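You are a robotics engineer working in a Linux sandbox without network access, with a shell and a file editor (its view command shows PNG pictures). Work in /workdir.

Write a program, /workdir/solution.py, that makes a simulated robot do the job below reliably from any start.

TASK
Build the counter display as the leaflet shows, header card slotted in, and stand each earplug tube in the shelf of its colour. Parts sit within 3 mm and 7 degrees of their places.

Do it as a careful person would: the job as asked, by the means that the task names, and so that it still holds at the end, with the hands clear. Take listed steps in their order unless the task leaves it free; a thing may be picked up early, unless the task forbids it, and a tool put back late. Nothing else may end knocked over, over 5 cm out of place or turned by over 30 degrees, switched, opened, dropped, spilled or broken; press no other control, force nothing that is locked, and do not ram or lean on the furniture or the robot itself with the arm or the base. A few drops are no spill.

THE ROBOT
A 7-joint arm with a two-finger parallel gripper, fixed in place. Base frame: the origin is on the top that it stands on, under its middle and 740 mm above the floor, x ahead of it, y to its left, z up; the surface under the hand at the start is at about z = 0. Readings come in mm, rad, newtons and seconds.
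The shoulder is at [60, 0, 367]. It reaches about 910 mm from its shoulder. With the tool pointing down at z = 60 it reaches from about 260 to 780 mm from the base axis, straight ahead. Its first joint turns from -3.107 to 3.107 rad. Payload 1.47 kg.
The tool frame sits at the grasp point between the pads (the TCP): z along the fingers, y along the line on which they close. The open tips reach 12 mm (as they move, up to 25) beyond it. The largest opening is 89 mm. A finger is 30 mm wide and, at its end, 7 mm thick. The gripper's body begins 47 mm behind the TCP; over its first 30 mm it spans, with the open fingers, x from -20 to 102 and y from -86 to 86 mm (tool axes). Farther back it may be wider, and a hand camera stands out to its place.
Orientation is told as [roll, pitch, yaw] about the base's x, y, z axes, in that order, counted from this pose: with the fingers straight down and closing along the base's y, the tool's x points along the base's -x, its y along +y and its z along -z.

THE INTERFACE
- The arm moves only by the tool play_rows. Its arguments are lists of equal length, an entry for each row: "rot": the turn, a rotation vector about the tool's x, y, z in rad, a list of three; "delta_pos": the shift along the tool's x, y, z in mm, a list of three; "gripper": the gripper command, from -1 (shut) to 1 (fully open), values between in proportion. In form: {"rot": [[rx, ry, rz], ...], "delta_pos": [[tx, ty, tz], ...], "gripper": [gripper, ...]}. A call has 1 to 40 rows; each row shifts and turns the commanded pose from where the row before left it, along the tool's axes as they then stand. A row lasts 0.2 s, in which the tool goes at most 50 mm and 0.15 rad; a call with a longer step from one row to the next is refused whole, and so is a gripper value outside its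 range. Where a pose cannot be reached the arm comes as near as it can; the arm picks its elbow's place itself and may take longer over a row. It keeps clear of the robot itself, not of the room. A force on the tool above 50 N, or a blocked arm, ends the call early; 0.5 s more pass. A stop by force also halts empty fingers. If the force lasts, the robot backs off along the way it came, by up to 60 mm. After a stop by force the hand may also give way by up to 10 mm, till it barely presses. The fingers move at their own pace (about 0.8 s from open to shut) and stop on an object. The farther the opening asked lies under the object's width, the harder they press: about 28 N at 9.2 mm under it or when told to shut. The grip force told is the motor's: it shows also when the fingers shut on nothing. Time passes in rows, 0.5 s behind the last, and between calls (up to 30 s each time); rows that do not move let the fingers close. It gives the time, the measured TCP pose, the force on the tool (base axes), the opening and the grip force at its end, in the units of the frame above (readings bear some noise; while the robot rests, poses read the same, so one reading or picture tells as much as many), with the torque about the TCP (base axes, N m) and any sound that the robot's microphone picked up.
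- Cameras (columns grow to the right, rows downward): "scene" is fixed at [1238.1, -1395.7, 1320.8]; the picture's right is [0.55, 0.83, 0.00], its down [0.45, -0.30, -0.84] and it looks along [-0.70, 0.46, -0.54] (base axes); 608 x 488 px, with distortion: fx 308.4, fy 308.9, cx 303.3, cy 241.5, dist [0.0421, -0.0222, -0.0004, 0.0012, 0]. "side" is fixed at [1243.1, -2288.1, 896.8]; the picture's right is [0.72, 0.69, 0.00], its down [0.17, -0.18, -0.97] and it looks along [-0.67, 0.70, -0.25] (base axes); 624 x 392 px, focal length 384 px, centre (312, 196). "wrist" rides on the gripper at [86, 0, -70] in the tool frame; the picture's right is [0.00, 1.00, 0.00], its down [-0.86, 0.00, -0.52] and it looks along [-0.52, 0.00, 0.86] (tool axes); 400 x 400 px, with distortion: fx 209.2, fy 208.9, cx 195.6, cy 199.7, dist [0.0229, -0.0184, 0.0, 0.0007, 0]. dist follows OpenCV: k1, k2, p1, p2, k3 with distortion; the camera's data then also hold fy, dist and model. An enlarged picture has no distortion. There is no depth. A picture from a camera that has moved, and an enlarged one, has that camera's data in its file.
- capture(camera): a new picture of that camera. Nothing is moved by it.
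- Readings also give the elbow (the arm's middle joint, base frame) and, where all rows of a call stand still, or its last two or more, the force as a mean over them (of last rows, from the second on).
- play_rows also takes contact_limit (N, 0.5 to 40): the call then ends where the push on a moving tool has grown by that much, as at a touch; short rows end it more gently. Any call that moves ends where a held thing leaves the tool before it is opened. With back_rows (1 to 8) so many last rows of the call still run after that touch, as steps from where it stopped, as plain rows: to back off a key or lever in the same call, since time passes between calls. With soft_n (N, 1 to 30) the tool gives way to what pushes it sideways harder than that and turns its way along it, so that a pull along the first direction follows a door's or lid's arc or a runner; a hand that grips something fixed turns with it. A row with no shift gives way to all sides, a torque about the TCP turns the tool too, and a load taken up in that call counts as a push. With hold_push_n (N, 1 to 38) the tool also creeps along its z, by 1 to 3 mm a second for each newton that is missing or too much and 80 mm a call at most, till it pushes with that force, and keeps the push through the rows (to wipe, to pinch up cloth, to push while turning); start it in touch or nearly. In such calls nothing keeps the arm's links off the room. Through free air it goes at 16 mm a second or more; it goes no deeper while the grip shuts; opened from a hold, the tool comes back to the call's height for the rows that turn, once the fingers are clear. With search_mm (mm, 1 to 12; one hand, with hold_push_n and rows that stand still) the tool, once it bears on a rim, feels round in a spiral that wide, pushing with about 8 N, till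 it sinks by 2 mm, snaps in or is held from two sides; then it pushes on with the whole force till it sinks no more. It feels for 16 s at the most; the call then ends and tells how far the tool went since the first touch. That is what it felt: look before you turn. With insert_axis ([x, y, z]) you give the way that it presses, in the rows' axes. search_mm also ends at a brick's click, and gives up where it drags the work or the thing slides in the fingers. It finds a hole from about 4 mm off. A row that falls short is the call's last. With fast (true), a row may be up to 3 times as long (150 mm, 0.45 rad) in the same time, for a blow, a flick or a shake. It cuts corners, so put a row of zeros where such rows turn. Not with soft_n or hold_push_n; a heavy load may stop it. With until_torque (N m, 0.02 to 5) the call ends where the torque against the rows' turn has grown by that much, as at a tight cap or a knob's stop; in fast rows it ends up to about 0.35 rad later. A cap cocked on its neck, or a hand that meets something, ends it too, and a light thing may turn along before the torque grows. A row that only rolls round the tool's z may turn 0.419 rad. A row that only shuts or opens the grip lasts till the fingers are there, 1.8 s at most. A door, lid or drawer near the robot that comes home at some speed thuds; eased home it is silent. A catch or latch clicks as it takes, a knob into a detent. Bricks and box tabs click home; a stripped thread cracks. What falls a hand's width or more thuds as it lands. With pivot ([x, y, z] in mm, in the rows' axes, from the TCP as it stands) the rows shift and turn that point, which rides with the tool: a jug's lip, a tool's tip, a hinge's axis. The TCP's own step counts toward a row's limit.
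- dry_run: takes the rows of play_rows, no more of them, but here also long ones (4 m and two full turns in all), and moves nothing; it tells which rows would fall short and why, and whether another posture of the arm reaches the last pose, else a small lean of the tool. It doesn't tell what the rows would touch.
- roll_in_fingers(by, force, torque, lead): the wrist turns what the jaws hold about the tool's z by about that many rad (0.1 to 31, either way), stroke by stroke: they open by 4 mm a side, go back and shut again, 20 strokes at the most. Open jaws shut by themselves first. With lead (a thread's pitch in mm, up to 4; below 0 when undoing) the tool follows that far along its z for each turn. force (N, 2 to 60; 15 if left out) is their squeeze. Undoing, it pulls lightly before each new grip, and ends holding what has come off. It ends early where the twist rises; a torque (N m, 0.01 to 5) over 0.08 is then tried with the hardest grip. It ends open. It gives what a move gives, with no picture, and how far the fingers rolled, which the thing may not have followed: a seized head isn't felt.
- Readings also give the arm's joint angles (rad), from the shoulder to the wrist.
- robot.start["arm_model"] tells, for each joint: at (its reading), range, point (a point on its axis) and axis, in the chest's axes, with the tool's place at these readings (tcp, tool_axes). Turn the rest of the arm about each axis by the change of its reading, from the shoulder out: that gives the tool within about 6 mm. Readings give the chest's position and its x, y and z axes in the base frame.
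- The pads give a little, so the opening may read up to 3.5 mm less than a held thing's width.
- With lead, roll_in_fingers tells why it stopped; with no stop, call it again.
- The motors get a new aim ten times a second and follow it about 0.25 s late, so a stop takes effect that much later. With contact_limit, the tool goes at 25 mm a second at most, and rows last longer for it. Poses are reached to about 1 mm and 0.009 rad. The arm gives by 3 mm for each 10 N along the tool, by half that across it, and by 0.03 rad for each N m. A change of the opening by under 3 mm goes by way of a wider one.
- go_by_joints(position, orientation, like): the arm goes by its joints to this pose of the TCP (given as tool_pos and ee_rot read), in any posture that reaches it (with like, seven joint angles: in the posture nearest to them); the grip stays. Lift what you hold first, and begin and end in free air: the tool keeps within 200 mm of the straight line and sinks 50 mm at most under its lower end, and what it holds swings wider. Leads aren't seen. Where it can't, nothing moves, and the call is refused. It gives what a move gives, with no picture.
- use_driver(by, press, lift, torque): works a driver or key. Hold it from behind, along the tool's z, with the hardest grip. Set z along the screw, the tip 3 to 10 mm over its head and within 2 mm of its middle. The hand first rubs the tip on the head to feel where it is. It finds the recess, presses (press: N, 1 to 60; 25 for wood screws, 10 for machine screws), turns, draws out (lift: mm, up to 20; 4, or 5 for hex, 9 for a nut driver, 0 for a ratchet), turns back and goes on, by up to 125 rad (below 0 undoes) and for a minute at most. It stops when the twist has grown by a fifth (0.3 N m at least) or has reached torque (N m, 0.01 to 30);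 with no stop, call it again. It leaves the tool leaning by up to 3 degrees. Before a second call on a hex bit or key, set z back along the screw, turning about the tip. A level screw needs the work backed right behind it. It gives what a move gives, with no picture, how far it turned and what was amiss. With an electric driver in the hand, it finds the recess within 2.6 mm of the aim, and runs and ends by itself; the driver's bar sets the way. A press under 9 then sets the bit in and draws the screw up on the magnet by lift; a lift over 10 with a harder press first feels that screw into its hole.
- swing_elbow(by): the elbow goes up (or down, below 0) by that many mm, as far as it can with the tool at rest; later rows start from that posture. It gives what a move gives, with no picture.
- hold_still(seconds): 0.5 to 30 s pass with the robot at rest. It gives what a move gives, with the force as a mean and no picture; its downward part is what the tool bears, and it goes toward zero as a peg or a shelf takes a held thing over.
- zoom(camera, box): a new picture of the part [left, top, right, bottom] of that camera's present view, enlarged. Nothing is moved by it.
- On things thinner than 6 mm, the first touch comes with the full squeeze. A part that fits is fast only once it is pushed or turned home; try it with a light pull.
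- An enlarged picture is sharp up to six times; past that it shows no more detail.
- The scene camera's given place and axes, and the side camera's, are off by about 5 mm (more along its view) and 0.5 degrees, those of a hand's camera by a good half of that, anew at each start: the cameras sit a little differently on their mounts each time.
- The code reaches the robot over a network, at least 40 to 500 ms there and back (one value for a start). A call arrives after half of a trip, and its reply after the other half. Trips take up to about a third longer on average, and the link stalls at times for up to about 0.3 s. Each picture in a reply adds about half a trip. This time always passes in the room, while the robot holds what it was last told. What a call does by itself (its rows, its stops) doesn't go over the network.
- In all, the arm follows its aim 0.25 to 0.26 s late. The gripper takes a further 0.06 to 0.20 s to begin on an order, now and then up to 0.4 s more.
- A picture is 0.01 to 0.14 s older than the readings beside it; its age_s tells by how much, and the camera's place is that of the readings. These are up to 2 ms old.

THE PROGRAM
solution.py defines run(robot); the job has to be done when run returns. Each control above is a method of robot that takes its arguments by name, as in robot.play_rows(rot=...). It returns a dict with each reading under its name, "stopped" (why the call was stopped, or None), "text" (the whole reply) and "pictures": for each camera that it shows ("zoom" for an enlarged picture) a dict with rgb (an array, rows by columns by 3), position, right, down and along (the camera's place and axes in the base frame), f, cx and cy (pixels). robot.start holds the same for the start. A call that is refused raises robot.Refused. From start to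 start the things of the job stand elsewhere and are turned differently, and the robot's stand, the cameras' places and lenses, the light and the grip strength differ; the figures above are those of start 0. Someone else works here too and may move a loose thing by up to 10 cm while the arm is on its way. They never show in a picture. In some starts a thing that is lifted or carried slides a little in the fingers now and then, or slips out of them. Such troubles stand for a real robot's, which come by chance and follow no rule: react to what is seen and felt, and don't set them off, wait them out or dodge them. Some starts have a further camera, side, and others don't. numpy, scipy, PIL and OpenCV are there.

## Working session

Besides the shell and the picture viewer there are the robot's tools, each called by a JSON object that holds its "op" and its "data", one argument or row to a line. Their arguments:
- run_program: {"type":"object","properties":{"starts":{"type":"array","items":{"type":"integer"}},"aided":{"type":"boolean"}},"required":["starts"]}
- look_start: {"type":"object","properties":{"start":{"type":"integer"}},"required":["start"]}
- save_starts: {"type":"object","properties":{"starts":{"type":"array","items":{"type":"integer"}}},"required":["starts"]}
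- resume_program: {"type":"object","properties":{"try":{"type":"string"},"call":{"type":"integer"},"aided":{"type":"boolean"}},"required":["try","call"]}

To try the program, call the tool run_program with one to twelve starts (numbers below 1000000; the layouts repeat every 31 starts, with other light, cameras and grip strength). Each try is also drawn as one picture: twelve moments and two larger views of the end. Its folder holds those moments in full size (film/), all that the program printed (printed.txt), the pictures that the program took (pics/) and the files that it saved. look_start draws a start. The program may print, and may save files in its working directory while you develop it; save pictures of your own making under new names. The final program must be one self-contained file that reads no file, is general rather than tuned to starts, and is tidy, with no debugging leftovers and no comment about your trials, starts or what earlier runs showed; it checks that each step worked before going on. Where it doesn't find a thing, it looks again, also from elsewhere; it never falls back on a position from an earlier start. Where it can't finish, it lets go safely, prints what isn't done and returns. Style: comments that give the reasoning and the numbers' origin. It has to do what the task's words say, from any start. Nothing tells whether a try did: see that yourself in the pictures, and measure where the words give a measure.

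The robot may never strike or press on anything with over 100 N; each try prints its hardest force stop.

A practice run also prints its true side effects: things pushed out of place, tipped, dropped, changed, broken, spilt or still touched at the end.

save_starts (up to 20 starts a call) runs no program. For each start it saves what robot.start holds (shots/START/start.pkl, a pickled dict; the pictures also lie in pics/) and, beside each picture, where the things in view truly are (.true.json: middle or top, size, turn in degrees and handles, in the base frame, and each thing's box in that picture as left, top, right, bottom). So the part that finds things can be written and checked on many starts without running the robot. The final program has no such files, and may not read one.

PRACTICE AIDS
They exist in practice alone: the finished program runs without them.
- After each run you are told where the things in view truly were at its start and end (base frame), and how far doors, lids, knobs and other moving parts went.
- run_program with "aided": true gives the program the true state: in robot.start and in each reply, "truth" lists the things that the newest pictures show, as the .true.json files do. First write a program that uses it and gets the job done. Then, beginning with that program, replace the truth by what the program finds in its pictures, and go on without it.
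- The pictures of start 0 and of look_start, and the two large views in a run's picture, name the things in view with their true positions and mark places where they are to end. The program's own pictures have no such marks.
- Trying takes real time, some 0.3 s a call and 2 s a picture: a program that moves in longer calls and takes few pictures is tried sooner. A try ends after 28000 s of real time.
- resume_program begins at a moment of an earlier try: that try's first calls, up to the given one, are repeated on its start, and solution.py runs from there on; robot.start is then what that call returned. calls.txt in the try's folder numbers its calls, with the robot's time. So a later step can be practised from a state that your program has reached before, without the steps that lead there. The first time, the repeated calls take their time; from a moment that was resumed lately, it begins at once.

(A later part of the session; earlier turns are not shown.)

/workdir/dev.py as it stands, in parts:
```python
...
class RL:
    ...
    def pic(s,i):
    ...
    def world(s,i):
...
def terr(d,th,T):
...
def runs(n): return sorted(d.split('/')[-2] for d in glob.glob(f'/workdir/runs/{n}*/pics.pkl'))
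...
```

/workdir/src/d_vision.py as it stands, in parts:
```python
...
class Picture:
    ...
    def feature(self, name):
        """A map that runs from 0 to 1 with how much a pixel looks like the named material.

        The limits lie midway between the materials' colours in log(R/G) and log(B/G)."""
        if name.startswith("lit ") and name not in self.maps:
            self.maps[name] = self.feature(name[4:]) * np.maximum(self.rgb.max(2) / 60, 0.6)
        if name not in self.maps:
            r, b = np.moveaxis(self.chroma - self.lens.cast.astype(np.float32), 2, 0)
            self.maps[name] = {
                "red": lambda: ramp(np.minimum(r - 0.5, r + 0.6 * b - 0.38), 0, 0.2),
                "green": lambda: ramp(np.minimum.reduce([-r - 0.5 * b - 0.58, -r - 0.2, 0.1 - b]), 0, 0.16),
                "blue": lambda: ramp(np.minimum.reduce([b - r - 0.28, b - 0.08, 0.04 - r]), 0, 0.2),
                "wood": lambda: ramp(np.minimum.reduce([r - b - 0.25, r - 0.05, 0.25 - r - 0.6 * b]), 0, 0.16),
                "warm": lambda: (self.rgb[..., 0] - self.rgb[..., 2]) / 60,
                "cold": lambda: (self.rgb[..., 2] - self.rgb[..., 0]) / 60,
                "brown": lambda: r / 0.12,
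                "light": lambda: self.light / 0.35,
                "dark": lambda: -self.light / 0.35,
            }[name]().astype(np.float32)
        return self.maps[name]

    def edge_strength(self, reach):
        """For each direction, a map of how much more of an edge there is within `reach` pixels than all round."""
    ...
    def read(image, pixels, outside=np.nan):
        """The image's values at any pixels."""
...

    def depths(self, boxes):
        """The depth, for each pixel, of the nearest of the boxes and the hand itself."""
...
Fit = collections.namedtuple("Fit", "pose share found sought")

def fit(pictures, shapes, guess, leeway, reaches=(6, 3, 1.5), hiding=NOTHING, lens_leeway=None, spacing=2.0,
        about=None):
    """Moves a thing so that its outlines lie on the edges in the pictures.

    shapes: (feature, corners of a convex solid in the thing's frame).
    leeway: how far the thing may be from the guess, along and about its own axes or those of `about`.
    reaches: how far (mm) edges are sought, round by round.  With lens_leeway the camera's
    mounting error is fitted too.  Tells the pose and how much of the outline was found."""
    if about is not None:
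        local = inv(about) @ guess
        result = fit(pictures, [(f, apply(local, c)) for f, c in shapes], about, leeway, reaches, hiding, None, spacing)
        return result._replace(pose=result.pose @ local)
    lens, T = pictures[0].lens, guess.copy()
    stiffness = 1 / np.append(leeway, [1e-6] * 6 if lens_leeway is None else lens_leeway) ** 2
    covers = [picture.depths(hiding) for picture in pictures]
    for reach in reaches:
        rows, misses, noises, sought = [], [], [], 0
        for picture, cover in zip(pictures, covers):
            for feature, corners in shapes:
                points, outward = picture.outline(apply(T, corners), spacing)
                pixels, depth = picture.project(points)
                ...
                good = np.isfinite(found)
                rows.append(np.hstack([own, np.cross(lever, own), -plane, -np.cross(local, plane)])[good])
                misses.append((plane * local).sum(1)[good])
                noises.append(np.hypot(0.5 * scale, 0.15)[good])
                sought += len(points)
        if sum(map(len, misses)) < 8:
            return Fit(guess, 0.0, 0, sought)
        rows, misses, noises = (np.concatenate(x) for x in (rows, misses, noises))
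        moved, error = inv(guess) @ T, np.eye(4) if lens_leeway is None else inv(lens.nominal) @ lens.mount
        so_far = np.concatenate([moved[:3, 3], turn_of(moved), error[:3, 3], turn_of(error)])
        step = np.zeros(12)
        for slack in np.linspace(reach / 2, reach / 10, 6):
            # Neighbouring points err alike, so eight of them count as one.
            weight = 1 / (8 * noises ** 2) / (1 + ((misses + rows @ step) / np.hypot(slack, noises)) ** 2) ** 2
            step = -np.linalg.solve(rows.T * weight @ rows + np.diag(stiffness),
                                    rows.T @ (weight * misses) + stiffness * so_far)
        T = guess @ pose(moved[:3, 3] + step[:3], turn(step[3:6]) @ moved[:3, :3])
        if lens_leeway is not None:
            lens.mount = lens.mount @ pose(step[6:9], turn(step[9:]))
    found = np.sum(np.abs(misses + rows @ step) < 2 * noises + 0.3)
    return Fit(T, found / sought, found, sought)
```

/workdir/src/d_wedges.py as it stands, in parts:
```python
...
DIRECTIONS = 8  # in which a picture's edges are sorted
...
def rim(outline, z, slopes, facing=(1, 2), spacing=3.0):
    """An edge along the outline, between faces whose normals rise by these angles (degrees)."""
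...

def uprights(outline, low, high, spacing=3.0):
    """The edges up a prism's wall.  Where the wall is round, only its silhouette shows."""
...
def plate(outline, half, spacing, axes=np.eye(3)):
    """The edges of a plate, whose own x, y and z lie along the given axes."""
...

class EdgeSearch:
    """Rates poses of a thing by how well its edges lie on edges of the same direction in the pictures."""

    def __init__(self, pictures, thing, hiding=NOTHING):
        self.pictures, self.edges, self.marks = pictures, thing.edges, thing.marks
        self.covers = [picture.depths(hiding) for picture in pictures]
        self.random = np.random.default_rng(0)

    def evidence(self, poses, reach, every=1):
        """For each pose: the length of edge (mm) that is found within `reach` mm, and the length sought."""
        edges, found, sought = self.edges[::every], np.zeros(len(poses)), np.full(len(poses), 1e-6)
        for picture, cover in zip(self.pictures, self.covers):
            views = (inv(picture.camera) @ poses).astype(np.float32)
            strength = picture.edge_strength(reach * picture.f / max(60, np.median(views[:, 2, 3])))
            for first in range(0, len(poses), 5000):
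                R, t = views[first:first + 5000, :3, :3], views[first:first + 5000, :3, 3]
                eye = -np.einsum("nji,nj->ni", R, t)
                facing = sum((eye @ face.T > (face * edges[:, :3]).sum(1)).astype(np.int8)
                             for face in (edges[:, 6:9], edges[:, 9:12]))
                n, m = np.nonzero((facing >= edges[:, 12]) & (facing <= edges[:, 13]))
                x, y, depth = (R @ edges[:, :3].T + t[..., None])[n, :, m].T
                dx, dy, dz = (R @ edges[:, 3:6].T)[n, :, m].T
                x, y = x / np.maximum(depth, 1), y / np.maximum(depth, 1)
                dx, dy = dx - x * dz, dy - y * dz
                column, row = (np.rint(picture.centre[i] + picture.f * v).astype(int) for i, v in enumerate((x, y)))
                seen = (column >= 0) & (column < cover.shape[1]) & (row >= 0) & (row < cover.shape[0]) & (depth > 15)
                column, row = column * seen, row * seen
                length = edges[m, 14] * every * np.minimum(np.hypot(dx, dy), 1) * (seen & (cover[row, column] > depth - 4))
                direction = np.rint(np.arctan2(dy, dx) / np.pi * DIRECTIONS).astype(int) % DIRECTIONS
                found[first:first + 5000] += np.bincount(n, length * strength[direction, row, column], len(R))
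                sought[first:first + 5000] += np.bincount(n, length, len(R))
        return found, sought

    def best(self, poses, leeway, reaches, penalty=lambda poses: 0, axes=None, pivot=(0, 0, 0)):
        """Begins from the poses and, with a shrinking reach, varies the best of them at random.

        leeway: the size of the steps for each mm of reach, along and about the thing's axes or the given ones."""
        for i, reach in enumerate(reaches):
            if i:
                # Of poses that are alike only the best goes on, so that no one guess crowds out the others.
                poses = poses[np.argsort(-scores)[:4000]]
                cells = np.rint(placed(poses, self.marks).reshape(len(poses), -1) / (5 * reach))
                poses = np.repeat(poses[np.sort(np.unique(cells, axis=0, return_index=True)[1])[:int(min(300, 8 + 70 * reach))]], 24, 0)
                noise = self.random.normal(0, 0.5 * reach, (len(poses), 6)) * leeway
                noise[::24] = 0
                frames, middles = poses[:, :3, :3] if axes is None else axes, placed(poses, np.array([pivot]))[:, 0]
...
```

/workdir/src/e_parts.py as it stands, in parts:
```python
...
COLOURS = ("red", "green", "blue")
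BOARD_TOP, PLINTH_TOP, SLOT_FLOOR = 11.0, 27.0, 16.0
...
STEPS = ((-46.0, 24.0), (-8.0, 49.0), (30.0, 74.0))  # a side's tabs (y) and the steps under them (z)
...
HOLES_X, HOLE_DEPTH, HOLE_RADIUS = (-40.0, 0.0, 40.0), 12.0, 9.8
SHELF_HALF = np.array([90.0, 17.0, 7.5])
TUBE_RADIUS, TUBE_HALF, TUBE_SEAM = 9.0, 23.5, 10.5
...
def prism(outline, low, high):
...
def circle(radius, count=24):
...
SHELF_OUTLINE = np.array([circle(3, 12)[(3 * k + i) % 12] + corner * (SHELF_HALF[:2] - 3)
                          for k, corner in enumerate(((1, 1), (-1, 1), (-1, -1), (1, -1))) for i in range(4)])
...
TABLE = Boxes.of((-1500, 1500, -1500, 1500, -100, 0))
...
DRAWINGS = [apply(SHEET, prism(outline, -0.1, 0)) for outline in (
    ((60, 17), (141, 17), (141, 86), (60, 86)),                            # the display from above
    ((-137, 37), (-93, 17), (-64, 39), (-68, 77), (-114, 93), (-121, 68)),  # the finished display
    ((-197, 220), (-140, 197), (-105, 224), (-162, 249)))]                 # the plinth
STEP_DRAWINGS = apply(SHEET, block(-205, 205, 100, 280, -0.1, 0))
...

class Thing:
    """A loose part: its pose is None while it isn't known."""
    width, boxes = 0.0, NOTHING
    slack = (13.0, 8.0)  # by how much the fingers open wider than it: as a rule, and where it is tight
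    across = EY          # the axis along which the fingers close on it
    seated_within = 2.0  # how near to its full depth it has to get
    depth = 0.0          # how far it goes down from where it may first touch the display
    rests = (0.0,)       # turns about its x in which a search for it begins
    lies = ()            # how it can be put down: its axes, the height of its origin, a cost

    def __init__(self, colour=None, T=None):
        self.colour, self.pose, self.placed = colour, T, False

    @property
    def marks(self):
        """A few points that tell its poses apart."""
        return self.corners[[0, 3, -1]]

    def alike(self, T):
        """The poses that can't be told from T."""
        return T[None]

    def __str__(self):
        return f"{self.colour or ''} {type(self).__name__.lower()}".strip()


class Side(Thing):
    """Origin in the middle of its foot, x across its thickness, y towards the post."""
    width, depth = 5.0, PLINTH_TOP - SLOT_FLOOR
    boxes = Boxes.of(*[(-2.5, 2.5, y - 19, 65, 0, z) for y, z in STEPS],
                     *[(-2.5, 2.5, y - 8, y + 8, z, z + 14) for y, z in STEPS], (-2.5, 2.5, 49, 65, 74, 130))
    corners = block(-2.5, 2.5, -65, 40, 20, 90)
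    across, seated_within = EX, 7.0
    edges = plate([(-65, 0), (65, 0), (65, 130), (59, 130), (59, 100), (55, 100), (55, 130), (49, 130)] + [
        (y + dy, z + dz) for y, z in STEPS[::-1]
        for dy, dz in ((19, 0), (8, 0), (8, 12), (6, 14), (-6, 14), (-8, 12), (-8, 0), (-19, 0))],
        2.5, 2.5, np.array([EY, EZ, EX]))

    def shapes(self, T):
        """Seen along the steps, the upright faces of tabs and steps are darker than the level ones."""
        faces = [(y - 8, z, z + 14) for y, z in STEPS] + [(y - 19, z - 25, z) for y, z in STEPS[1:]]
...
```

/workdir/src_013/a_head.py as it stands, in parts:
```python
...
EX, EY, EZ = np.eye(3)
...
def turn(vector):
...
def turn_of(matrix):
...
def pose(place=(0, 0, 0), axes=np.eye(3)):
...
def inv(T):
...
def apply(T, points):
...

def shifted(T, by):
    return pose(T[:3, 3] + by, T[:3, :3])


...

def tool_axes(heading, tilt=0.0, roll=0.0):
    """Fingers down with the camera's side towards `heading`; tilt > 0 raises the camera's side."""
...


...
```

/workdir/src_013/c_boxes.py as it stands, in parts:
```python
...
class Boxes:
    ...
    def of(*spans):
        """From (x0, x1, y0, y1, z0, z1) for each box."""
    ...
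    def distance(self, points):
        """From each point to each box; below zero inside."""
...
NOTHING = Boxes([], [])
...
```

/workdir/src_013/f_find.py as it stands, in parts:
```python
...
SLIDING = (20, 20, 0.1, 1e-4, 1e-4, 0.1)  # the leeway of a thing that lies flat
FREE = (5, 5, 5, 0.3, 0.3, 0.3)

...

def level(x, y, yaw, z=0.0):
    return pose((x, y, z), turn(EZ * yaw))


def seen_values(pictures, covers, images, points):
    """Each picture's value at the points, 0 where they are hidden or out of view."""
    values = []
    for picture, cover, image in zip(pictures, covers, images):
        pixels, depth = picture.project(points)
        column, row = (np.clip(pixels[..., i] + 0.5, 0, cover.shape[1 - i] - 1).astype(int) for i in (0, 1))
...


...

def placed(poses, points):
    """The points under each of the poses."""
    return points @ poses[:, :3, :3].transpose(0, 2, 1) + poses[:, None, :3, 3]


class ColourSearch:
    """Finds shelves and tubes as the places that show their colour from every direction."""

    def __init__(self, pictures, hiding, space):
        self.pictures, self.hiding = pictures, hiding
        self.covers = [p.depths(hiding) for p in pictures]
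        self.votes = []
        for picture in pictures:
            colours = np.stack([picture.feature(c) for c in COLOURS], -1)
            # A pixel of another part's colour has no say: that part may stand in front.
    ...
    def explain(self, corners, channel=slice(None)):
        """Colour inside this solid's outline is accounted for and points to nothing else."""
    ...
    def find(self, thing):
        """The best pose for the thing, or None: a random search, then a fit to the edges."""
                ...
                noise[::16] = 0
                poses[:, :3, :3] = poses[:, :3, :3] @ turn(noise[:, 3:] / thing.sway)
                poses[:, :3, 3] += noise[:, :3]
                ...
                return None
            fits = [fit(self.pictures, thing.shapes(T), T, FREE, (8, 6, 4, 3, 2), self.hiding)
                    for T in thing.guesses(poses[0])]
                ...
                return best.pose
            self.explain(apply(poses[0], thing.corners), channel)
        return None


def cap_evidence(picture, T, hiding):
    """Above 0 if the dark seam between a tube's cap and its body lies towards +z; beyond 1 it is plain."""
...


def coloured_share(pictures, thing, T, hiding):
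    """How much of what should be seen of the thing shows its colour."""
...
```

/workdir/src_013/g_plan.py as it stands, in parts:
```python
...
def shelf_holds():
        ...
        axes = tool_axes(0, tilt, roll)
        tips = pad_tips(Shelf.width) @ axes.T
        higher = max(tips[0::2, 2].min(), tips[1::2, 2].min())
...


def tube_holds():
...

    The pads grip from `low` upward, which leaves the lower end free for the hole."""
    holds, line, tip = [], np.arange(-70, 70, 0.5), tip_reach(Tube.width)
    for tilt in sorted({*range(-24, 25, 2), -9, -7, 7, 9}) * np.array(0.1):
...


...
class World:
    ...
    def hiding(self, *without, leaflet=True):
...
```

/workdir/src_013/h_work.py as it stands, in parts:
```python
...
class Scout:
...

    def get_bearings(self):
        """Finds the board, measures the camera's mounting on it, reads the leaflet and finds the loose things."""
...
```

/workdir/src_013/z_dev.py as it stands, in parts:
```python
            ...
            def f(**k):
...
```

```bash
cd /workdir; python3 - <<'E'
p='/workdir/src/d_wedges.py';s=open(p).read()
a=s.index('class EdgeSearch')
s=s[:a]+'''class EdgeSearch:
    """Rates poses of a thing by how well its edges lie on edges of the same direction in the pictures."""

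    def __init__(self, pictures, thing, hiding=NOTHING):
        self.pictures, self.thing, self.edges = pictures, thing, thing.edges
        self.covers = [picture.depths(hiding) for picture in pictures]
        self.random = np.random.default_rng(0)

    def evidence(self, poses, reach):
        """For each pose: the length of edge (mm) that is found within `reach` mm, and the length sought."""
        every = max(1, int(reach))
        edges, found, sought = self.edges[::every], np.zeros(len(poses)), np.full(len(poses), 1e-6)
        for picture, cover in zip(self.pictures, self.covers):
            views = (inv(picture.camera) @ poses).astype(np.float32)
            strength = picture.edge_strength(reach * picture.f / max(60, np.median(views[:, 2, 3])))
            for batch in (slice(first, first + 5000) for first in range(0, len(poses), 5000)):
                R, t = views[batch, :3, :3], views[batch, :3, 3]
                eye = -np.einsum("nji,nj->ni", R, t)
                facing = sum((eye @ face.T > (face * edges[:, :3]).sum(1)).astype(np.int8)
                             for face in (edges[:, 6:9], edges[:, 9:12]))
                n, m = np.nonzero((facing >= edges[:, 12]) & (facing <= edges[:, 13]))
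                x, y, depth = (R @ edges[:, :3].T + t[..., None])[n, :, m].T
                dx, dy, dz = (R @ edges[:, 3:6].T)[n, :, m].T
                x, y = x / np.maximum(depth, 1), y / np.maximum(depth, 1)
                dx, dy = dx - x * dz, dy - y * dz
                column, row = (np.rint(picture.centre[i] + picture.f * v).astype(int) for i, v in enumerate((x, y)))
                seen = (column >= 0) & (column < cover.shape[1]) & (row >= 0) & (row < cover.shape[0]) & (depth > 15)
                column, row = column * seen, row * seen
                seen &= cover[row, column] > depth - 4
                length = seen * every * edges[m, 14] * np.minimum(np.hypot(dx, dy), 1)
                direction = np.rint(np.arctan2(dy, dx) / np.pi * DIRECTIONS).astype(int) % DIRECTIONS
                found[batch] += np.bincount(n, length * strength[direction, row, column], len(R))
                sought[batch] += np.bincount(n, length, len(R))
        return found, sought

    def best(self, poses, reach, free=np.ones(6), axes=np.eye(3), penalty=lambda poses: 0):
        """Begins from the poses and, with a reach that shrinks to 0.3 mm, varies the best of them at random.

        free: how freely they shift along and turn about the given axes."""
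        poses, free = np.reshape(poses, (-1, 4, 4)), np.asarray(free)
        for step in np.geomspace(reach, 0.3, 4 + int(3 * np.log(reach / 0.3))):
            found, sought = self.evidence(poses, step)
            order = np.argsort(penalty(poses) + 0.08 * sought - found)[:4000]  # an edge that is missing counts against
            best = Fit(poses[order[0]], found[order[0]] / sought[order[0]], found[order[0]], sought[order[0]])
            # Of poses that are alike only the best goes on, so that no one guess crowds out the others.
            cells = np.rint(placed(poses[order], self.thing.marks).reshape(len(order), -1) / (5 * step))
            unlike = np.sort(np.unique(cells, axis=0, return_index=True)[1])[:int(min(200, 8 + 50 * step))]
            poses = np.repeat(poses[order[unlike]], max(24, 300 // len(unlike)), 0)
            noise = self.random.normal(0, 0.4 * step, (2, len(poses), 3))
            noise[:, ::len(poses) // len(unlike)] = 0
            spin = np.einsum("nij,nj->ni", poses[:, :3, :3], noise[1] / self.thing.sway)
            poses = moved(poses, (noise[0] * free[:3]) @ axes.T, (spin @ axes * free[3:]) @ axes.T,
                          placed(poses, self.thing.marks).mean(1))
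        return best


'''
open(p,'w').write(s)

p='/workdir/src/a_head.py';s=open(p).read()
s=s.replace('''def shifted(T, by):''','''def placed(poses, points):
    """The points under each of the poses."""
    return points @ poses[:, :3, :3].transpose(0, 2, 1) + poses[:, None, :3, 3]


def moved(poses, shifts, turns, pivots):
    """The poses, or copies of one pose, each turned about its pivot and then shifted."""
    motions = np.tile(np.eye(4), (len(turns), 1, 1))
    motions[:, :3, :3] = turn(turns)
    motions[:, :3, 3] = shifts + pivots - (motions[:, :3, :3] @ np.asarray(pivots, float)[..., None])[..., 0]
    return motions @ poses


def shifted(T, by):''')
s=s.replace('''def tool_axes(''','''def level(x, y, yaw, z=0.0):
    return pose((x, y, z), turn(EZ * yaw))


def grid(*axes):
    return np.stack(np.meshgrid(*axes, indexing="ij"), -1)


def tool_axes(''')
open(p,'w').write(s)

p='/workdir/src/d_vision.py';s=open(p).read()
s=s.replace('''        if name.startswith("lit ") and name not in self.maps:
            self.maps[name] = self.feature(name[4:]) * np.maximum(self.rgb.max(2) / 60, 0.6)
''','').replace('''                "light": lambda: self.light / 0.35,
''','')
s=s.replace('''lens_leeway=None, spacing=2.0,
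        about=None):''','''lens_leeway=None, spacing=2.0):''').replace(" along and about its own axes or those of `about`."," along and about its own axes.")
a=s.index('    if about is not None:');b=s.index('    lens, T = pictures[0].lens')
s=s[:a]+s[b:]
s=s.replace("moved, error = inv(guess) @ T,","offset, error = inv(guess) @ T,").replace("[moved[:3, 3], turn_of(moved),","[offset[:3, 3], turn_of(offset),").replace("pose(moved[:3, 3] + step[:3], turn(step[3:6]) @ moved[:3, :3])","pose(offset[:3, 3] + step[:3], turn(step[3:6]) @ offset[:3, :3])")
open(p,'w').write(s)

p='/workdir/src/e_parts.py';s=open(p).read()
a=s.index('class Thing:')
s=s[:a]+'''class Thing:
    """A loose part: its pose is None while it isn't known.

    boxes, corners, edges: its solid, its convex hull and its edges.
    marks: a few points that tell its poses apart; inside: points that show its colour.
    sway: the lever (mm) with which a turn about each of its axes shows.
    depth: how far it goes down from where it may first touch the display."""
    slack = (13.0, 8.0)  # by how much the fingers open wider than it: as a rule, and where it is tight
    steepest = 0.85      # the most that the tool may lean when it sets the thing in
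    sure = 0.24          # the share of its edges that shows when it is there; a wrong place gives half of that

    def __init__(self, colour=None):
        self.colour, self.pose, self.last, self.placed = colour, None, None, False

    def alike(self, T):
        """The poses that can't be told from T."""
        return T[None]

    def __str__(self):
        return f"{self.colour or ''} {type(self).__name__.lower()}".strip()


class Side(Thing):
    """Origin in the middle of its foot, x across its thickness, y towards the post."""
    boxes = Boxes.of(*[(-2.5, 2.5, y - 19, 65, 0, z) for y, z in STEPS],
                     *[(-2.5, 2.5, y - 8, y + 8, z, z + 14) for y, z in STEPS], (-2.5, 2.5, 49, 65, 74, 130))
    corners = prism(((-65, 0), (65, 0), (65, 130), (49, 130), (-65, 33)), -2.5, 2.5)[:, [2, 0, 1]]
    edges = plate([(-65, 0), (65, 0), (65, 130), (59, 130), (59, 100), (55, 100), (55, 130), (49, 130)] + [
        (y + dy, z + dz) for y, z in STEPS[::-1]
        for dy, dz in ((19, 0), (8, 0), (8, 12), (6, 14), (-6, 14), (-8, 12), (-8, 0), (-19, 0))],
        2.5, 2.5, np.array([EY, EZ, EX]))
    marks, sway = np.array([(0, -65, 0), (0, 65, 0), (0, 57, 130.0)]), np.array([80, 65, 65])
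    depth, seated_within, steepest = PLINTH_TOP - SLOT_FLOOR, 4.0, 1.25


class Card(Thing):
    """Origin in the middle of its foot, the print facing -y."""
    boxes = Boxes.of((-95, 95, -1.5, 1.5, 12, 80), (-50, 50, -1.5, 1.5, 0, 12))
    corners = prism(((-95, 12), (-50, 0), (50, 0), (95, 12), (95, 80), (-95, 80)), -1.5, 1.5)[:, [0, 2, 1]]
    edges = plate([(x * way, z) for way in (1, -1) for x, z in (
        (50, 0), (50, 12), (72, 12), (72, 22), (78, 22), (78, 12), (95, 12), (95, 80))[::way]],
        1.5, 4.0, np.array([EX, EZ, -EY]))
    marks, sway = np.array([(-95, 0, 60), (95, 0, 60), (0, 0, 0.0)]), np.array([40, 95, 95])
    # Seen edgeways, it doesn't show whether it has slid in the fingers; but once it is
    # well inside the forks it may be let go, and a picture from the front tells the rest.
    depth, seated_within = 40.0, 27.0

    def __str__(self):
        return "header card"


class Shelf(Thing):
    """Origin in its middle, x along it, the holes facing +z."""
    boxes = Boxes([np.eye(4)], [SHELF_HALF])
    corners = prism(SHELF_OUTLINE, -SHELF_HALF[2], SHELF_HALF[2])
    edges = np.vstack([plate(SHELF_OUTLINE, SHELF_HALF[2], 3.0)]
                      + [rim(circle(HOLE_RADIUS) + (x, 0), SHELF_HALF[2] - 1, (90, 90)) for x in HOLES_X])
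    marks, sway = np.array([(-90, 0, -10), (90, 0, -10), (0, 0, 20.0)]), np.array([17, 90, 90])
    inside = grid(np.linspace(-86, 86, 9), (-13, 0, 13), [SHELF_HALF[2] - 1]).reshape(-1, 3)
    depth, seated_within = 14.0, 2.5
    rests = (0.0,)  # turns about its x in which a search by colour begins

    def alike(self, T):
        return np.array([T, T @ pose(axes=turn(EZ * np.pi))])

    @staticmethod
    def guesses(T):
        """A coloured strip may be any of its long faces, level or rolled."""
        rolls = np.arange(16) * np.pi / 8
        return [shifted(T, (7 - under) * EZ) @ pose(axes=turn(EX * roll))
                for roll, under in zip(rolls, 7.5 + 9.5 * np.abs(np.sin(rolls)) ** 2)]


class Tube(Thing):
    """Origin in the middle of its body, z towards the cap with its ring."""
    boxes = Boxes.of((-8.3, 8.3, -8.3, 8.3, -TUBE_HALF, TUBE_HALF), (-4, 4, -4, 4, TUBE_HALF, TUBE_HALF + 7))
    corners = prism(circle(TUBE_RADIUS), -TUBE_HALF, TUBE_HALF)
    edges = np.vstack([uprights(circle(TUBE_RADIUS), -22.5, 22.2),
                       rim(circle(8.0), -23.5, (-90, -45)), rim(circle(TUBE_RADIUS), -22.5, (-45, 0), (1, 1)),
                       rim(circle(7.5), 23.7, (90, 45)), rim(circle(TUBE_RADIUS), 22.2, (45, 0), (1, 1)),
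                       *[rim(circle(TUBE_RADIUS), TUBE_SEAM + z, (0, 0)) for z in (-0.6, 0.6)]])
    marks, sway = np.outer((-TUBE_HALF, TUBE_HALF), EZ), np.array([20, 20, np.inf])
    inside = np.vstack([prism(circle(6.5, 4), -20, 20), prism(circle(6.5, 4), -7, 7), prism([(0, 0)], -14, 14)])
    depth, seated_within, sure = HOLE_DEPTH, 5.0, 0.36
    rests = (0.0, 0.0, 0.9, np.pi / 2)

    def alike(self, T):
        """Turned about its axis; if it leans or lies, beginning where its y is level."""
        first = np.arctan2(T[2, 1], T[2, 0]) if abs(T[2, 2]) < 0.98 else 0.0
        return np.array([T @ pose(axes=turn(EZ * (first + i * np.pi / 12))) for i in range(24)])

    @staticmethod
    def guesses(T):
        return [T if T[2, 2] > 0 else T @ pose(axes=turn(EX * np.pi))]


'''
open(p,'w').write(s)

p='/workdir/src/f_find.py';s=open(p).read()
a=s.index('FREE = (5');b=s.index('def seen_values')
s=s[:a]+'\n\n'+s[b:]
a=s.index('def placed(');b=s.index('class ColourSearch')
s=s[:a]+s[b:]
s=s.replace("turn(noise[:, 3:] / thing.sway)","turn(noise[:, 3:] / np.maximum(thing.sway, 20))")
a=s.index('            fits = [fit(self.pictures');b=s.index('            self.explain(apply(poses[0]')
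s=s[:a]+'''            best = EdgeSearch(self.pictures, thing, self.hiding).best(
                [guess for T in poses[::16] for guess in thing.guesses(T)], 4.0)
            DEBUG.append((str(thing), best))
            if plausible(thing, best, self.hiding):
                self.explain(apply(best.pose, thing.corners), channel)
                return best.pose
'''+s[b:]
a=s.index('def cap_evidence');b=s.index('def coloured_share')
s=s[:a]+'''DEBUG = []
def plausible(thing, seen, hiding):
    """What is real shows its edges and rests on something."""
    corners = apply(seen.pose, thing.corners)
    return seen.share > 0.5 * thing.sure and corners[:, 2].min() > -5 and (hiding + TABLE).distance(corners).min() < 7


'''+s[b:]
open(p,'w').write(s)
p='/workdir/src/g_plan.py';s=open(p).read()
s=s.replace("Shelf.width","34").replace("Tube.width","18")
open(p,'w').write(s)
E
cat > t2.py <<'E'
from dev import *
A={};bad=[]
for run in runs('013')[int(sys.argv[1])::2]:
  R=RL(run);ii=[i for i,d in enumerate(R.L) if d['tag']=='get_bearings']
  j=[i for i,d in enumerate(R.L) if d['world'] and d['world'][3]][0];w=R.world(j);P=[R.pic(i) for i in ii]
  for p in P: p.lens=R.pic(j).lens
  tr={}
  for i in ii:
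    for t in R.L[i]['truth'] or []: tr[tuple(t['centre'])]=t
  d=dict(truth=list(tr.values()))
  loose=w.shelves+w.tubes;old=[t.pose for t in loose];t0=time.time()
  space=apply(w.board,grid(np.arange(-480, 520, 7.0), np.arange(-330, 290, 7.0), np.arange(6, 150, 8.0)).reshape(-1, 3))
  S=ColourSearch(P,w.hiding(*loose),space)
  for drawing in DRAWINGS[:2] + [STEP_DRAWINGS]: S.explain(apply(w.leaflet, drawing))
  S.explain(apply(w.card.pose, Card.corners), 2)
  for th in loose:
    DEBUG.clear();T=S.find(th)
    if T is None: print(run,th,'NONE',[round(f.share,2) for _,f in DEBUG]);continue
    e,a,b=terr(d,th,T);f=DEBUG[-1][1];da=abs(a-b) if b<90 else min(abs(a-b),abs(180-a-b))
    A.setdefault(type(th).__name__,[]).append((np.linalg.norm(e) if b<20 or isinstance(th,Shelf) else 0,da,f.share,f.sought))
    if A[type(th).__name__][-1][0]>2 or da>3 or len(DEBUG)>1: print(run[9:],th,e,round(a),b,[round(f.share,2) for _,f in DEBUG])
  for c in COLOURS:
    for K in (Tube,Shelf):
      DEBUG.clear();S.find(K(c));bad+=[round(f.share,2) for _,f in DEBUG]
  print(run,round(time.time()-t0))
for k,v in A.items(): print(k,len(v),'err tilt share sought\n',np.percentile(v,[0,50,90,100],axis=0))
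print('false',sorted(bad)[-8:])
E
(OMP_NUM_THREADS=1 python3 t2.py 0 > o0.txt 2>&1 & OMP_NUM_THREADS=1 python3 t2.py 1 > o1.txt 2>&1; wait); cat o0.txt o1.txt | sed 's/np.float64//g'
```

```text
100 green tube [-0.06  2.11  2.95] 3 0 [(0.24)]
100 red tube [-0.5   1.66  3.26] 98 90 [(0.3)]
013_start100 36
107 red shelf [0.34 0.15 0.03] 5 0 [(0.44)]
107 blue shelf [ 0.33 -2.19 -2.36] 5 0 [(0.45)]
107 blue tube [-4.16  6.16  3.24] 83 90 [(0.29)]
013_start107 34
117 blue tube [ 0.72 -0.68  0.87] 3 0 [(0.44)]
117 green tube [ 0.49 -0.26 -0.64] 4 0 [(0.39)]
013_start117 29
121 green tube [1.32 1.55 0.86] 87 90 [(0.31)]
121 red tube [-0.08  0.07  1.05] 49 54 [(0.3)]
013_start121 31
94 blue tube [-0.74  1.2  -3.36] 1 0 [(0.5)]
013_start94 32
98 blue shelf [ 0.08  0.33 -0.44] 3 0 [(0.44)]
013_start98 29
Shelf 18 err tilt share sought
 [[   0.11    0.18    0.41 4980.96]
 [   0.66    1.76    0.44 8387.06]
 [   1.65    3.57    0.46 9050.4 ]
 [   3.23    4.76    0.47 9124.46]]
Tube 54 err tilt share sought
 [[   0.      0.15    0.24  584.53]
 [   0.79    0.92    0.45 1744.49]
 [   1.43    3.09    0.49 2479.94]
 [   3.64    8.23    0.54 2724.6 ]]
false [(0.21), (0.26)]
104 blue tube [ 1.16  0.42 -0.14] 95 90 [(0.26)]
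104 green tube [-0.17  1.65  1.99] 93 90 [(0.3)]
104 green tube [0.13 0.08 2.1 ] 1 0 [(0.45)]
104 red tube [ 0.15 -0.38  3.45] 2 0 [(0.48)]
013_start104 33
112 blue tube [-0.75  0.85  0.16] 3 0 [(0.3)]
013_start112 33
120 green shelf [-0.2  -0.35  0.14] 3 0 [(0.46)]
120 green tube [0.14 0.84 9.29] 0 0 [(0.25)]
013_start120 28
122 blue tube [ 0.52 -0.    0.7 ] 57 63 [(0.27)]
013_start122 33
96 red shelf [ 0.99  0.57 -1.4 ] 11 7 [(0.35)]
96 blue tube [0.57 0.23 8.77] 3 0 [(0.25)]
96 green tube [ 0.26 -8.61  3.31] 81 90 [(0.26)]
96 green tube [ 0.43  0.41 -2.15] 1 0 [(0.39)]
96 red tube [-0.75  0.64 -0.61] 87 90 [(0.31)]
013_start96 30
99 blue shelf [ 0.01 -1.43 -2.01] 2 0 [(0.43)]
013_start99 29
Shelf 18 err tilt share sought
 [[   0.17    0.32    0.35 5277.34]
 [   0.76    1.6     0.43 7789.71]
 [   1.85    2.84    0.46 8624.05]
 [   2.46    3.91    0.47 8974.03]]
Tube 54 err tilt share sought
 [[   0.      0.18    0.25  594.59]
 [   0.74    1.25    0.43 1500.46]
 [   1.73    3.      0.51 2357.46]
 [   9.33    8.79    0.56 2665.53]]
false [(0.09), (0.16), (0.17)]
```

```bash
cd /workdir && wc -l src/*.py && cat src/a_head.py src/b_arm.py src/c_boxes.py
```

```text
    90 src/a_head.py
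   156 src/b_arm.py
    71 src/c_boxes.py
   190 src/d_vision.py
   106 src/d_wedges.py
   150 src/e_parts.py
   145 src/f_find.py
   253 src/g_plan.py
   195 src/h_work.py
   206 src/i_build.py
    65 src/j_run.py
    43 src/t1.py
    54 src/t2.py
    40 src/t3.py
    38 src/t4.py
    17 src/t5.py
    85 src/z_dev.py
  1904 total
"""Builds the counter display and fills it with the earplug tubes."""
import collections
import functools
import itertools

import cv2
import numpy as np
from scipy import ndimage
from scipy.spatial.transform import Rotation

# ---------------------------------------------------------------------------
# Geometry helpers.  Lengths are mm, angles rad; a pose is a 4 x 4 matrix.
# ---------------------------------------------------------------------------
EX, EY, EZ = np.eye(3)
TOOL_DOWN = np.diag([-1.0, 1.0, -1.0])  # the tool's axes at roll = pitch = yaw = 0


def turn(vector):
    return Rotation.from_rotvec(vector).as_matrix()


def turn_of(matrix):
    return Rotation.from_matrix(matrix[..., :3, :3]).as_rotvec()


def pose(place=(0, 0, 0), axes=np.eye(3)):
    T = np.eye(4)
    T[:3, :3], T[:3, 3] = axes, place
    return T


def inv(T):
    return pose(-T[:3, :3].T @ T[:3, 3], T[:3, :3].T)


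def apply(T, points):
    return np.asarray(points, float) @ T[:3, :3].T + T[:3, 3]


def placed(poses, points):
    """The points under each of the poses."""
    return points @ poses[:, :3, :3].transpose(0, 2, 1) + poses[:, None, :3, 3]


def moved(poses, shifts, turns, pivots):
    """The poses, or copies of one pose, each turned about its pivot and then shifted."""
    motions = np.tile(np.eye(4), (len(turns), 1, 1))
    motions[:, :3, :3] = turn(turns)
    motions[:, :3, 3] = shifts + pivots - (motions[:, :3, :3] @ np.asarray(pivots, float)[..., None])[..., 0]
    return motions @ poses


def shifted(T, by):
    return pose(T[:3, 3] + by, T[:3, :3])


def unit(v):
    return v / np.maximum(np.linalg.norm(v, axis=-1, keepdims=True), 1e-9)


def gap(A, B):
    """Distance and angle between two poses."""
    return np.linalg.norm(A[:3, 3] - B[:3, 3]), np.linalg.norm(turn_of(inv(A) @ B))


def between(A, B, share):
    return pose(A[:3, 3] + share * (B[:3, 3] - A[:3, 3]), A[:3, :3] @ turn(share * turn_of(inv(A) @ B)))


def level(x, y, yaw, z=0.0):
    return pose((x, y, z), turn(EZ * yaw))


def grid(*axes):
    return np.stack(np.meshgrid(*axes, indexing="ij"), -1)


def tool_axes(heading, tilt=0.0, roll=0.0):
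    """Fingers down with the camera's side towards `heading`; tilt > 0 raises the camera's side."""
    return turn(EZ * (heading + np.pi)) @ turn(EY * tilt) @ turn(EX * roll) @ TOOL_DOWN


class Failed(Exception):
    """A step did not work; the caller may try it in another way."""


class Dropped(Failed):
    """The held thing has left the fingers."""


# ---------------------------------------------------------------------------
# The arm
# ---------------------------------------------------------------------------
FULL_OPENING = 89.0
STRETCH = np.array([0.7] * 6 + [1.6])  # the most that each joint turns in one move by the joints


def tip_reach(opening):
    """How far the tips stand beyond the TCP: they swing on 55 mm links, from 12 mm to 25 mm."""
    return np.sqrt(55.0 ** 2 - (opening / 2 - 9.0) ** 2) - 30.0


class Kinematics:
    """The arm's model from robot.start, for many poses at once."""

    def __init__(self, start):
        model, chest = start["arm_model"], np.array(start["chest position"], float)
        self.zero, self.limits = np.array(model["at"]), np.array(model["range"])
        self.points, self.axes = np.array(model["point"]) + chest, unit(np.array(model["axis"]))
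        self.tool = pose(np.array(model["tcp"]) + chest,
                         Rotation.from_matrix(np.array(model["tool_axes"]).T).as_matrix())

    def forward(self, q):
        """Tool poses, and each joint's point and axis, for rows of joint angles."""
        R, t = np.tile(np.eye(3), (len(q), 1, 1)), np.zeros((len(q), 3))
        points, axes = [], []
        for i in range(7):
            points.append(R @ self.points[i] + t)
            axes.append(R @ self.axes[i])
            R = R @ turn(np.outer(q[:, i] - self.zero[i], self.axes[i]))
            t = points[-1] - R @ self.points[i]
        T = np.tile(np.eye(4), (len(q), 1, 1))
        T[:, :3, :3], T[:, :3, 3] = R, t
        return T @ self.tool, np.stack(points, 1), np.stack(axes, 1)

    def inverse(self, T):
        """Joint angles with the elbow up, and whether they reach the poses.

        Joint 3 stays at zero, unless the elbow has to swing because joint 7 is at the end of its range."""
        T = np.reshape(T, (-1, 4, 4))
        wrist = T[:, :3, 3] - 247 * T[:, :3, 2]  # joint 6 lies 247 mm behind the TCP
        bearing = np.arctan2(wrist[:, 1], wrist[:, 0] - self.points[0, 0])
        q = np.tile([0, 0.2, 0, 1.9, 0, 1.0, 0], (len(T), 1))
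        q[:, 0] = bearing
        q[:, 6] = bearing - np.arctan2(-T[:, 1, 1], -T[:, 0, 1]) - 1.5 * np.pi
        reached = self.solve(T, q, np.arange(len(T)), [0, 1, 3, 4, 5, 6])
        q[:, 6] = (q[:, 6] + np.pi) % (2 * np.pi) - np.pi
        end = self.limits[6, 1] - 0.1
        beyond = np.flatnonzero(reached & (np.abs(q[:, 6]) > end))
        q[:, 6] = np.clip(q[:, 6], -end, end)
        reached[beyond] = self.solve(T, q, beyond, [0, 1, 2, 3, 4, 5])[beyond]
        return q, reached

    def solve(self, T, q, rows, free):
        """Damped Newton steps on the given rows and joints of q; 300 mm count as 1 rad."""
        reached = np.zeros(len(T), bool)
        for _ in range(30):
            if not len(rows):
                break
            F, points, axes = self.forward(q[rows])
            miss = np.hstack([(T[rows] - F)[:, :3, 3] / 300,
                              turn_of(T[rows, :3, :3] @ F[:, :3, :3].transpose(0, 2, 1))])
            J = np.concatenate([np.cross(axes, F[:, None, :3, 3] - points) / 300, axes], 2)[:, free]
            step = np.linalg.solve(J @ J.transpose(0, 2, 1) + 2e-4 * np.eye(6), J @ miss[..., None])[..., 0]
            q[np.ix_(rows, free)] += step * np.minimum(1, 0.5 / (np.abs(step).max(1, keepdims=True) + 1e-9))
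            q[:, :6] = np.clip(q[:, :6], self.limits[:6, 0] + 0.02, self.limits[:6, 1] - 0.02)
            reached[rows] = np.linalg.norm(miss, axis=1) < 1e-3
            rows = rows[~reached[rows]]
        return reached


class Arm:
    """Moves the tool to poses in the base frame and keeps the newest readings."""

    def __init__(self, robot):
        self.robot, self.reply = robot, robot.start
        self.kinematics = Kinematics(robot.start)
        self.grip = 1.0
        self.holding = None   # the width of the thing in the fingers
        self.aim = self.tool  # the commanded pose, from which rows count

    @property
    def tool(self):
        return pose(self.reply["tool_pos"], Rotation.from_euler("xyz", self.reply["ee_rot"]).as_matrix() @ TOOL_DOWN)

    @property
    def joints(self):
        return np.array(self.reply["joint angles"], float)

    @property
    def opening(self):
        return self.reply["opening"]

    @property
    def force(self):
        return np.array(self.reply["force"], float)

    def play(self, poses, rest=0, **options):
        """Runs one row for each pose, then `rest` rows that stand still; tells why it stopped early."""
        poses = list(poses) or [self.aim]
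        poses += poses[-1:] * rest
        for first in range(0, len(poses), 40):
            part = poses[first:first + 40]
            steps = [inv(A) @ B for A, B in zip([self.aim] + part, part)]
            self.reply = self.robot.play_rows(rot=[turn_of(S).tolist() for S in steps],
                                              delta_pos=[S[:3, 3].tolist() for S in steps],
                                              gripper=[self.grip] * len(steps), **options)
            stopped = self.reply["stopped"]
            far, turned = gap(part[-1], self.tool)
            self.aim = part[-1]
            if stopped or far > 6 or turned > 0.04 or "hold_push_n" in options:
                self.aim = self.tool
            self.check_hold()
            if stopped:
                return stopped
        return None

    def steps(self, waypoints, step=40.0):
        """Rows along straight lines, within the 50 mm and 0.15 rad that a row may take."""
        rows, here = [], self.aim
        for there in waypoints:
            far, turned = gap(here, there)
            count = max(1, int(np.ceil(max(far / step, turned / 0.13))))
            rows += [between(here, there, (i + 1) / count) for i in range(count)]
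            here = there
        return rows

    def move(self, *waypoints, step=40.0, rest=0, **options):
        return self.play(self.steps(waypoints, step), rest, **options)

    def jump(self, target, like):
        """Goes by the joints: this lands more exactly than rows and undoes any drift of the elbow."""
        like = np.clip(like, *self.kinematics.limits.T)
        try:
            self.reply = self.robot.go_by_joints(
                position=target[:3, 3].tolist(), like=like.tolist(),
                orientation=Rotation.from_matrix(target[:3, :3] @ TOOL_DOWN).as_euler("xyz").tolist())
        except self.robot.Refused as refusal:
            raise Failed(f"a move by the joints was refused: {refusal}")
        stopped = self.reply["stopped"]
        self.aim = self.tool if stopped else target
        self.check_hold()
        if stopped:
            raise Failed(f"a move was stopped: {stopped}")

    def check_hold(self):
        if self.holding and self.opening < 0.4 * self.holding:
            self.holding = None
            raise Dropped("it slipped out of the fingers")

    def open_to(self, opening):
        self.holding = None
        self.grip = float(np.clip(2 * opening / FULL_OPENING - 1, -1, 1))
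        self.play([self.aim], rest=2)


# ---------------------------------------------------------------------------
# Solids.  Everything that can be touched or can hide something is a set of boxes.
# ---------------------------------------------------------------------------
SIGNS = np.array(list(itertools.product((-1.0, 1.0), repeat=3)))


class Boxes:
    def __init__(self, poses, halves):
        self.poses, self.halves = np.reshape(poses, (-1, 4, 4)), np.reshape(halves, (-1, 3))

    @staticmethod
    def of(*spans):
        """From (x0, x1, y0, y1, z0, z1) for each box."""
        spans = np.reshape(spans, (-1, 3, 2)).astype(float)
        return Boxes([pose(s.mean(1)) for s in spans], np.abs(spans[..., 1] - spans[..., 0]) / 2)

    def at(self, T):
        return Boxes(T @ self.poses, self.halves)

    def grown(self, by):
        return Boxes(self.poses, self.halves + by)

    def __add__(self, other):
        return Boxes(np.concatenate([self.poses, other.poses]), np.concatenate([self.halves, other.halves]))

    def corners(self):
        return np.array([apply(T, SIGNS * half) for T, half in zip(self.poses, self.halves)])

    def distance(self, points):
        """From each point to each box; below zero inside."""
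        local = np.einsum("nji,...nj->...ni", self.poses[:, :3, :3], points[..., None, :] - self.poses[:, :3, 3])
        over = np.abs(local) - self.halves
        return np.linalg.norm(np.maximum(over, 0), axis=-1) + np.minimum(over.max(-1), 0)

    def clearance(self, placements, others, enough=30.0):
        """The least gap to the other boxes for each placement of these, by separating axes."""
        poses = np.asarray(placements)[:, None] @ self.poses
        radius = np.linalg.norm(self.halves, axis=1)[:, None]
        k, m, n = np.nonzero(others.distance(poses[..., :3, 3]) - radius < enough)
        A, B = poses[k, m, :3, :3].transpose(0, 2, 1), others.poses[n, :3, :3].transpose(0, 2, 1)
        axes = unit(np.concatenate([A, B, np.cross(A[:, :, None], B[:, None]).reshape(-1, 9, 3)], 1))
        apart = (np.abs(axes @ (poses[k, m, :3, 3] - others.poses[n, :3, 3])[..., None])
                 - np.abs(axes @ A.transpose(0, 2, 1)) @ self.halves[m, :, None]
                 - np.abs(axes @ B.transpose(0, 2, 1)) @ others.halves[n, :, None])[..., 0]
        apart[np.linalg.norm(axes, axis=2) < 0.5] = -np.inf  # parallel edges give no axis
        least = np.full(len(poses), enough)
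        np.minimum.at(least, k, apart.max(1))
        return least


NOTHING = Boxes([], [])


def finger_boxes(opening):
    """Pads and links in the tool's frame, as measured in the cameras' pictures."""
    inner, tip = opening / 2, tip_reach(opening)
    return Boxes.of(*[(-half, half, side * inner, side * (inner + thick), tip - low, tip - high)
                      for side in (-1, 1)
                      for half, thick, low, high in ((15.5, 7.5, 0, 39), (9, 15, 8, 40), (14, 20, 38, 53),
                                                     (14, 34, 53, 66), (15, max(42, 68 - inner), 63, 100))])


# The gripper's body, the box at its back, the camera with its stalk, and the wrist.
HAND_BODY = Boxes.of((-27, 27, -53, 53, -47, -85), (-40, 40, -56, 56, -85, -180), (-58, -30, -30, 30, -83, -123),
                     (72, 108, -18, 18, -60, -100), (30, 92, -13, 13, -88, -138), (-46, 46, -46, 46, -180, -295))


def hand_boxes(opening):
    return finger_boxes(opening) + HAND_BODY
```

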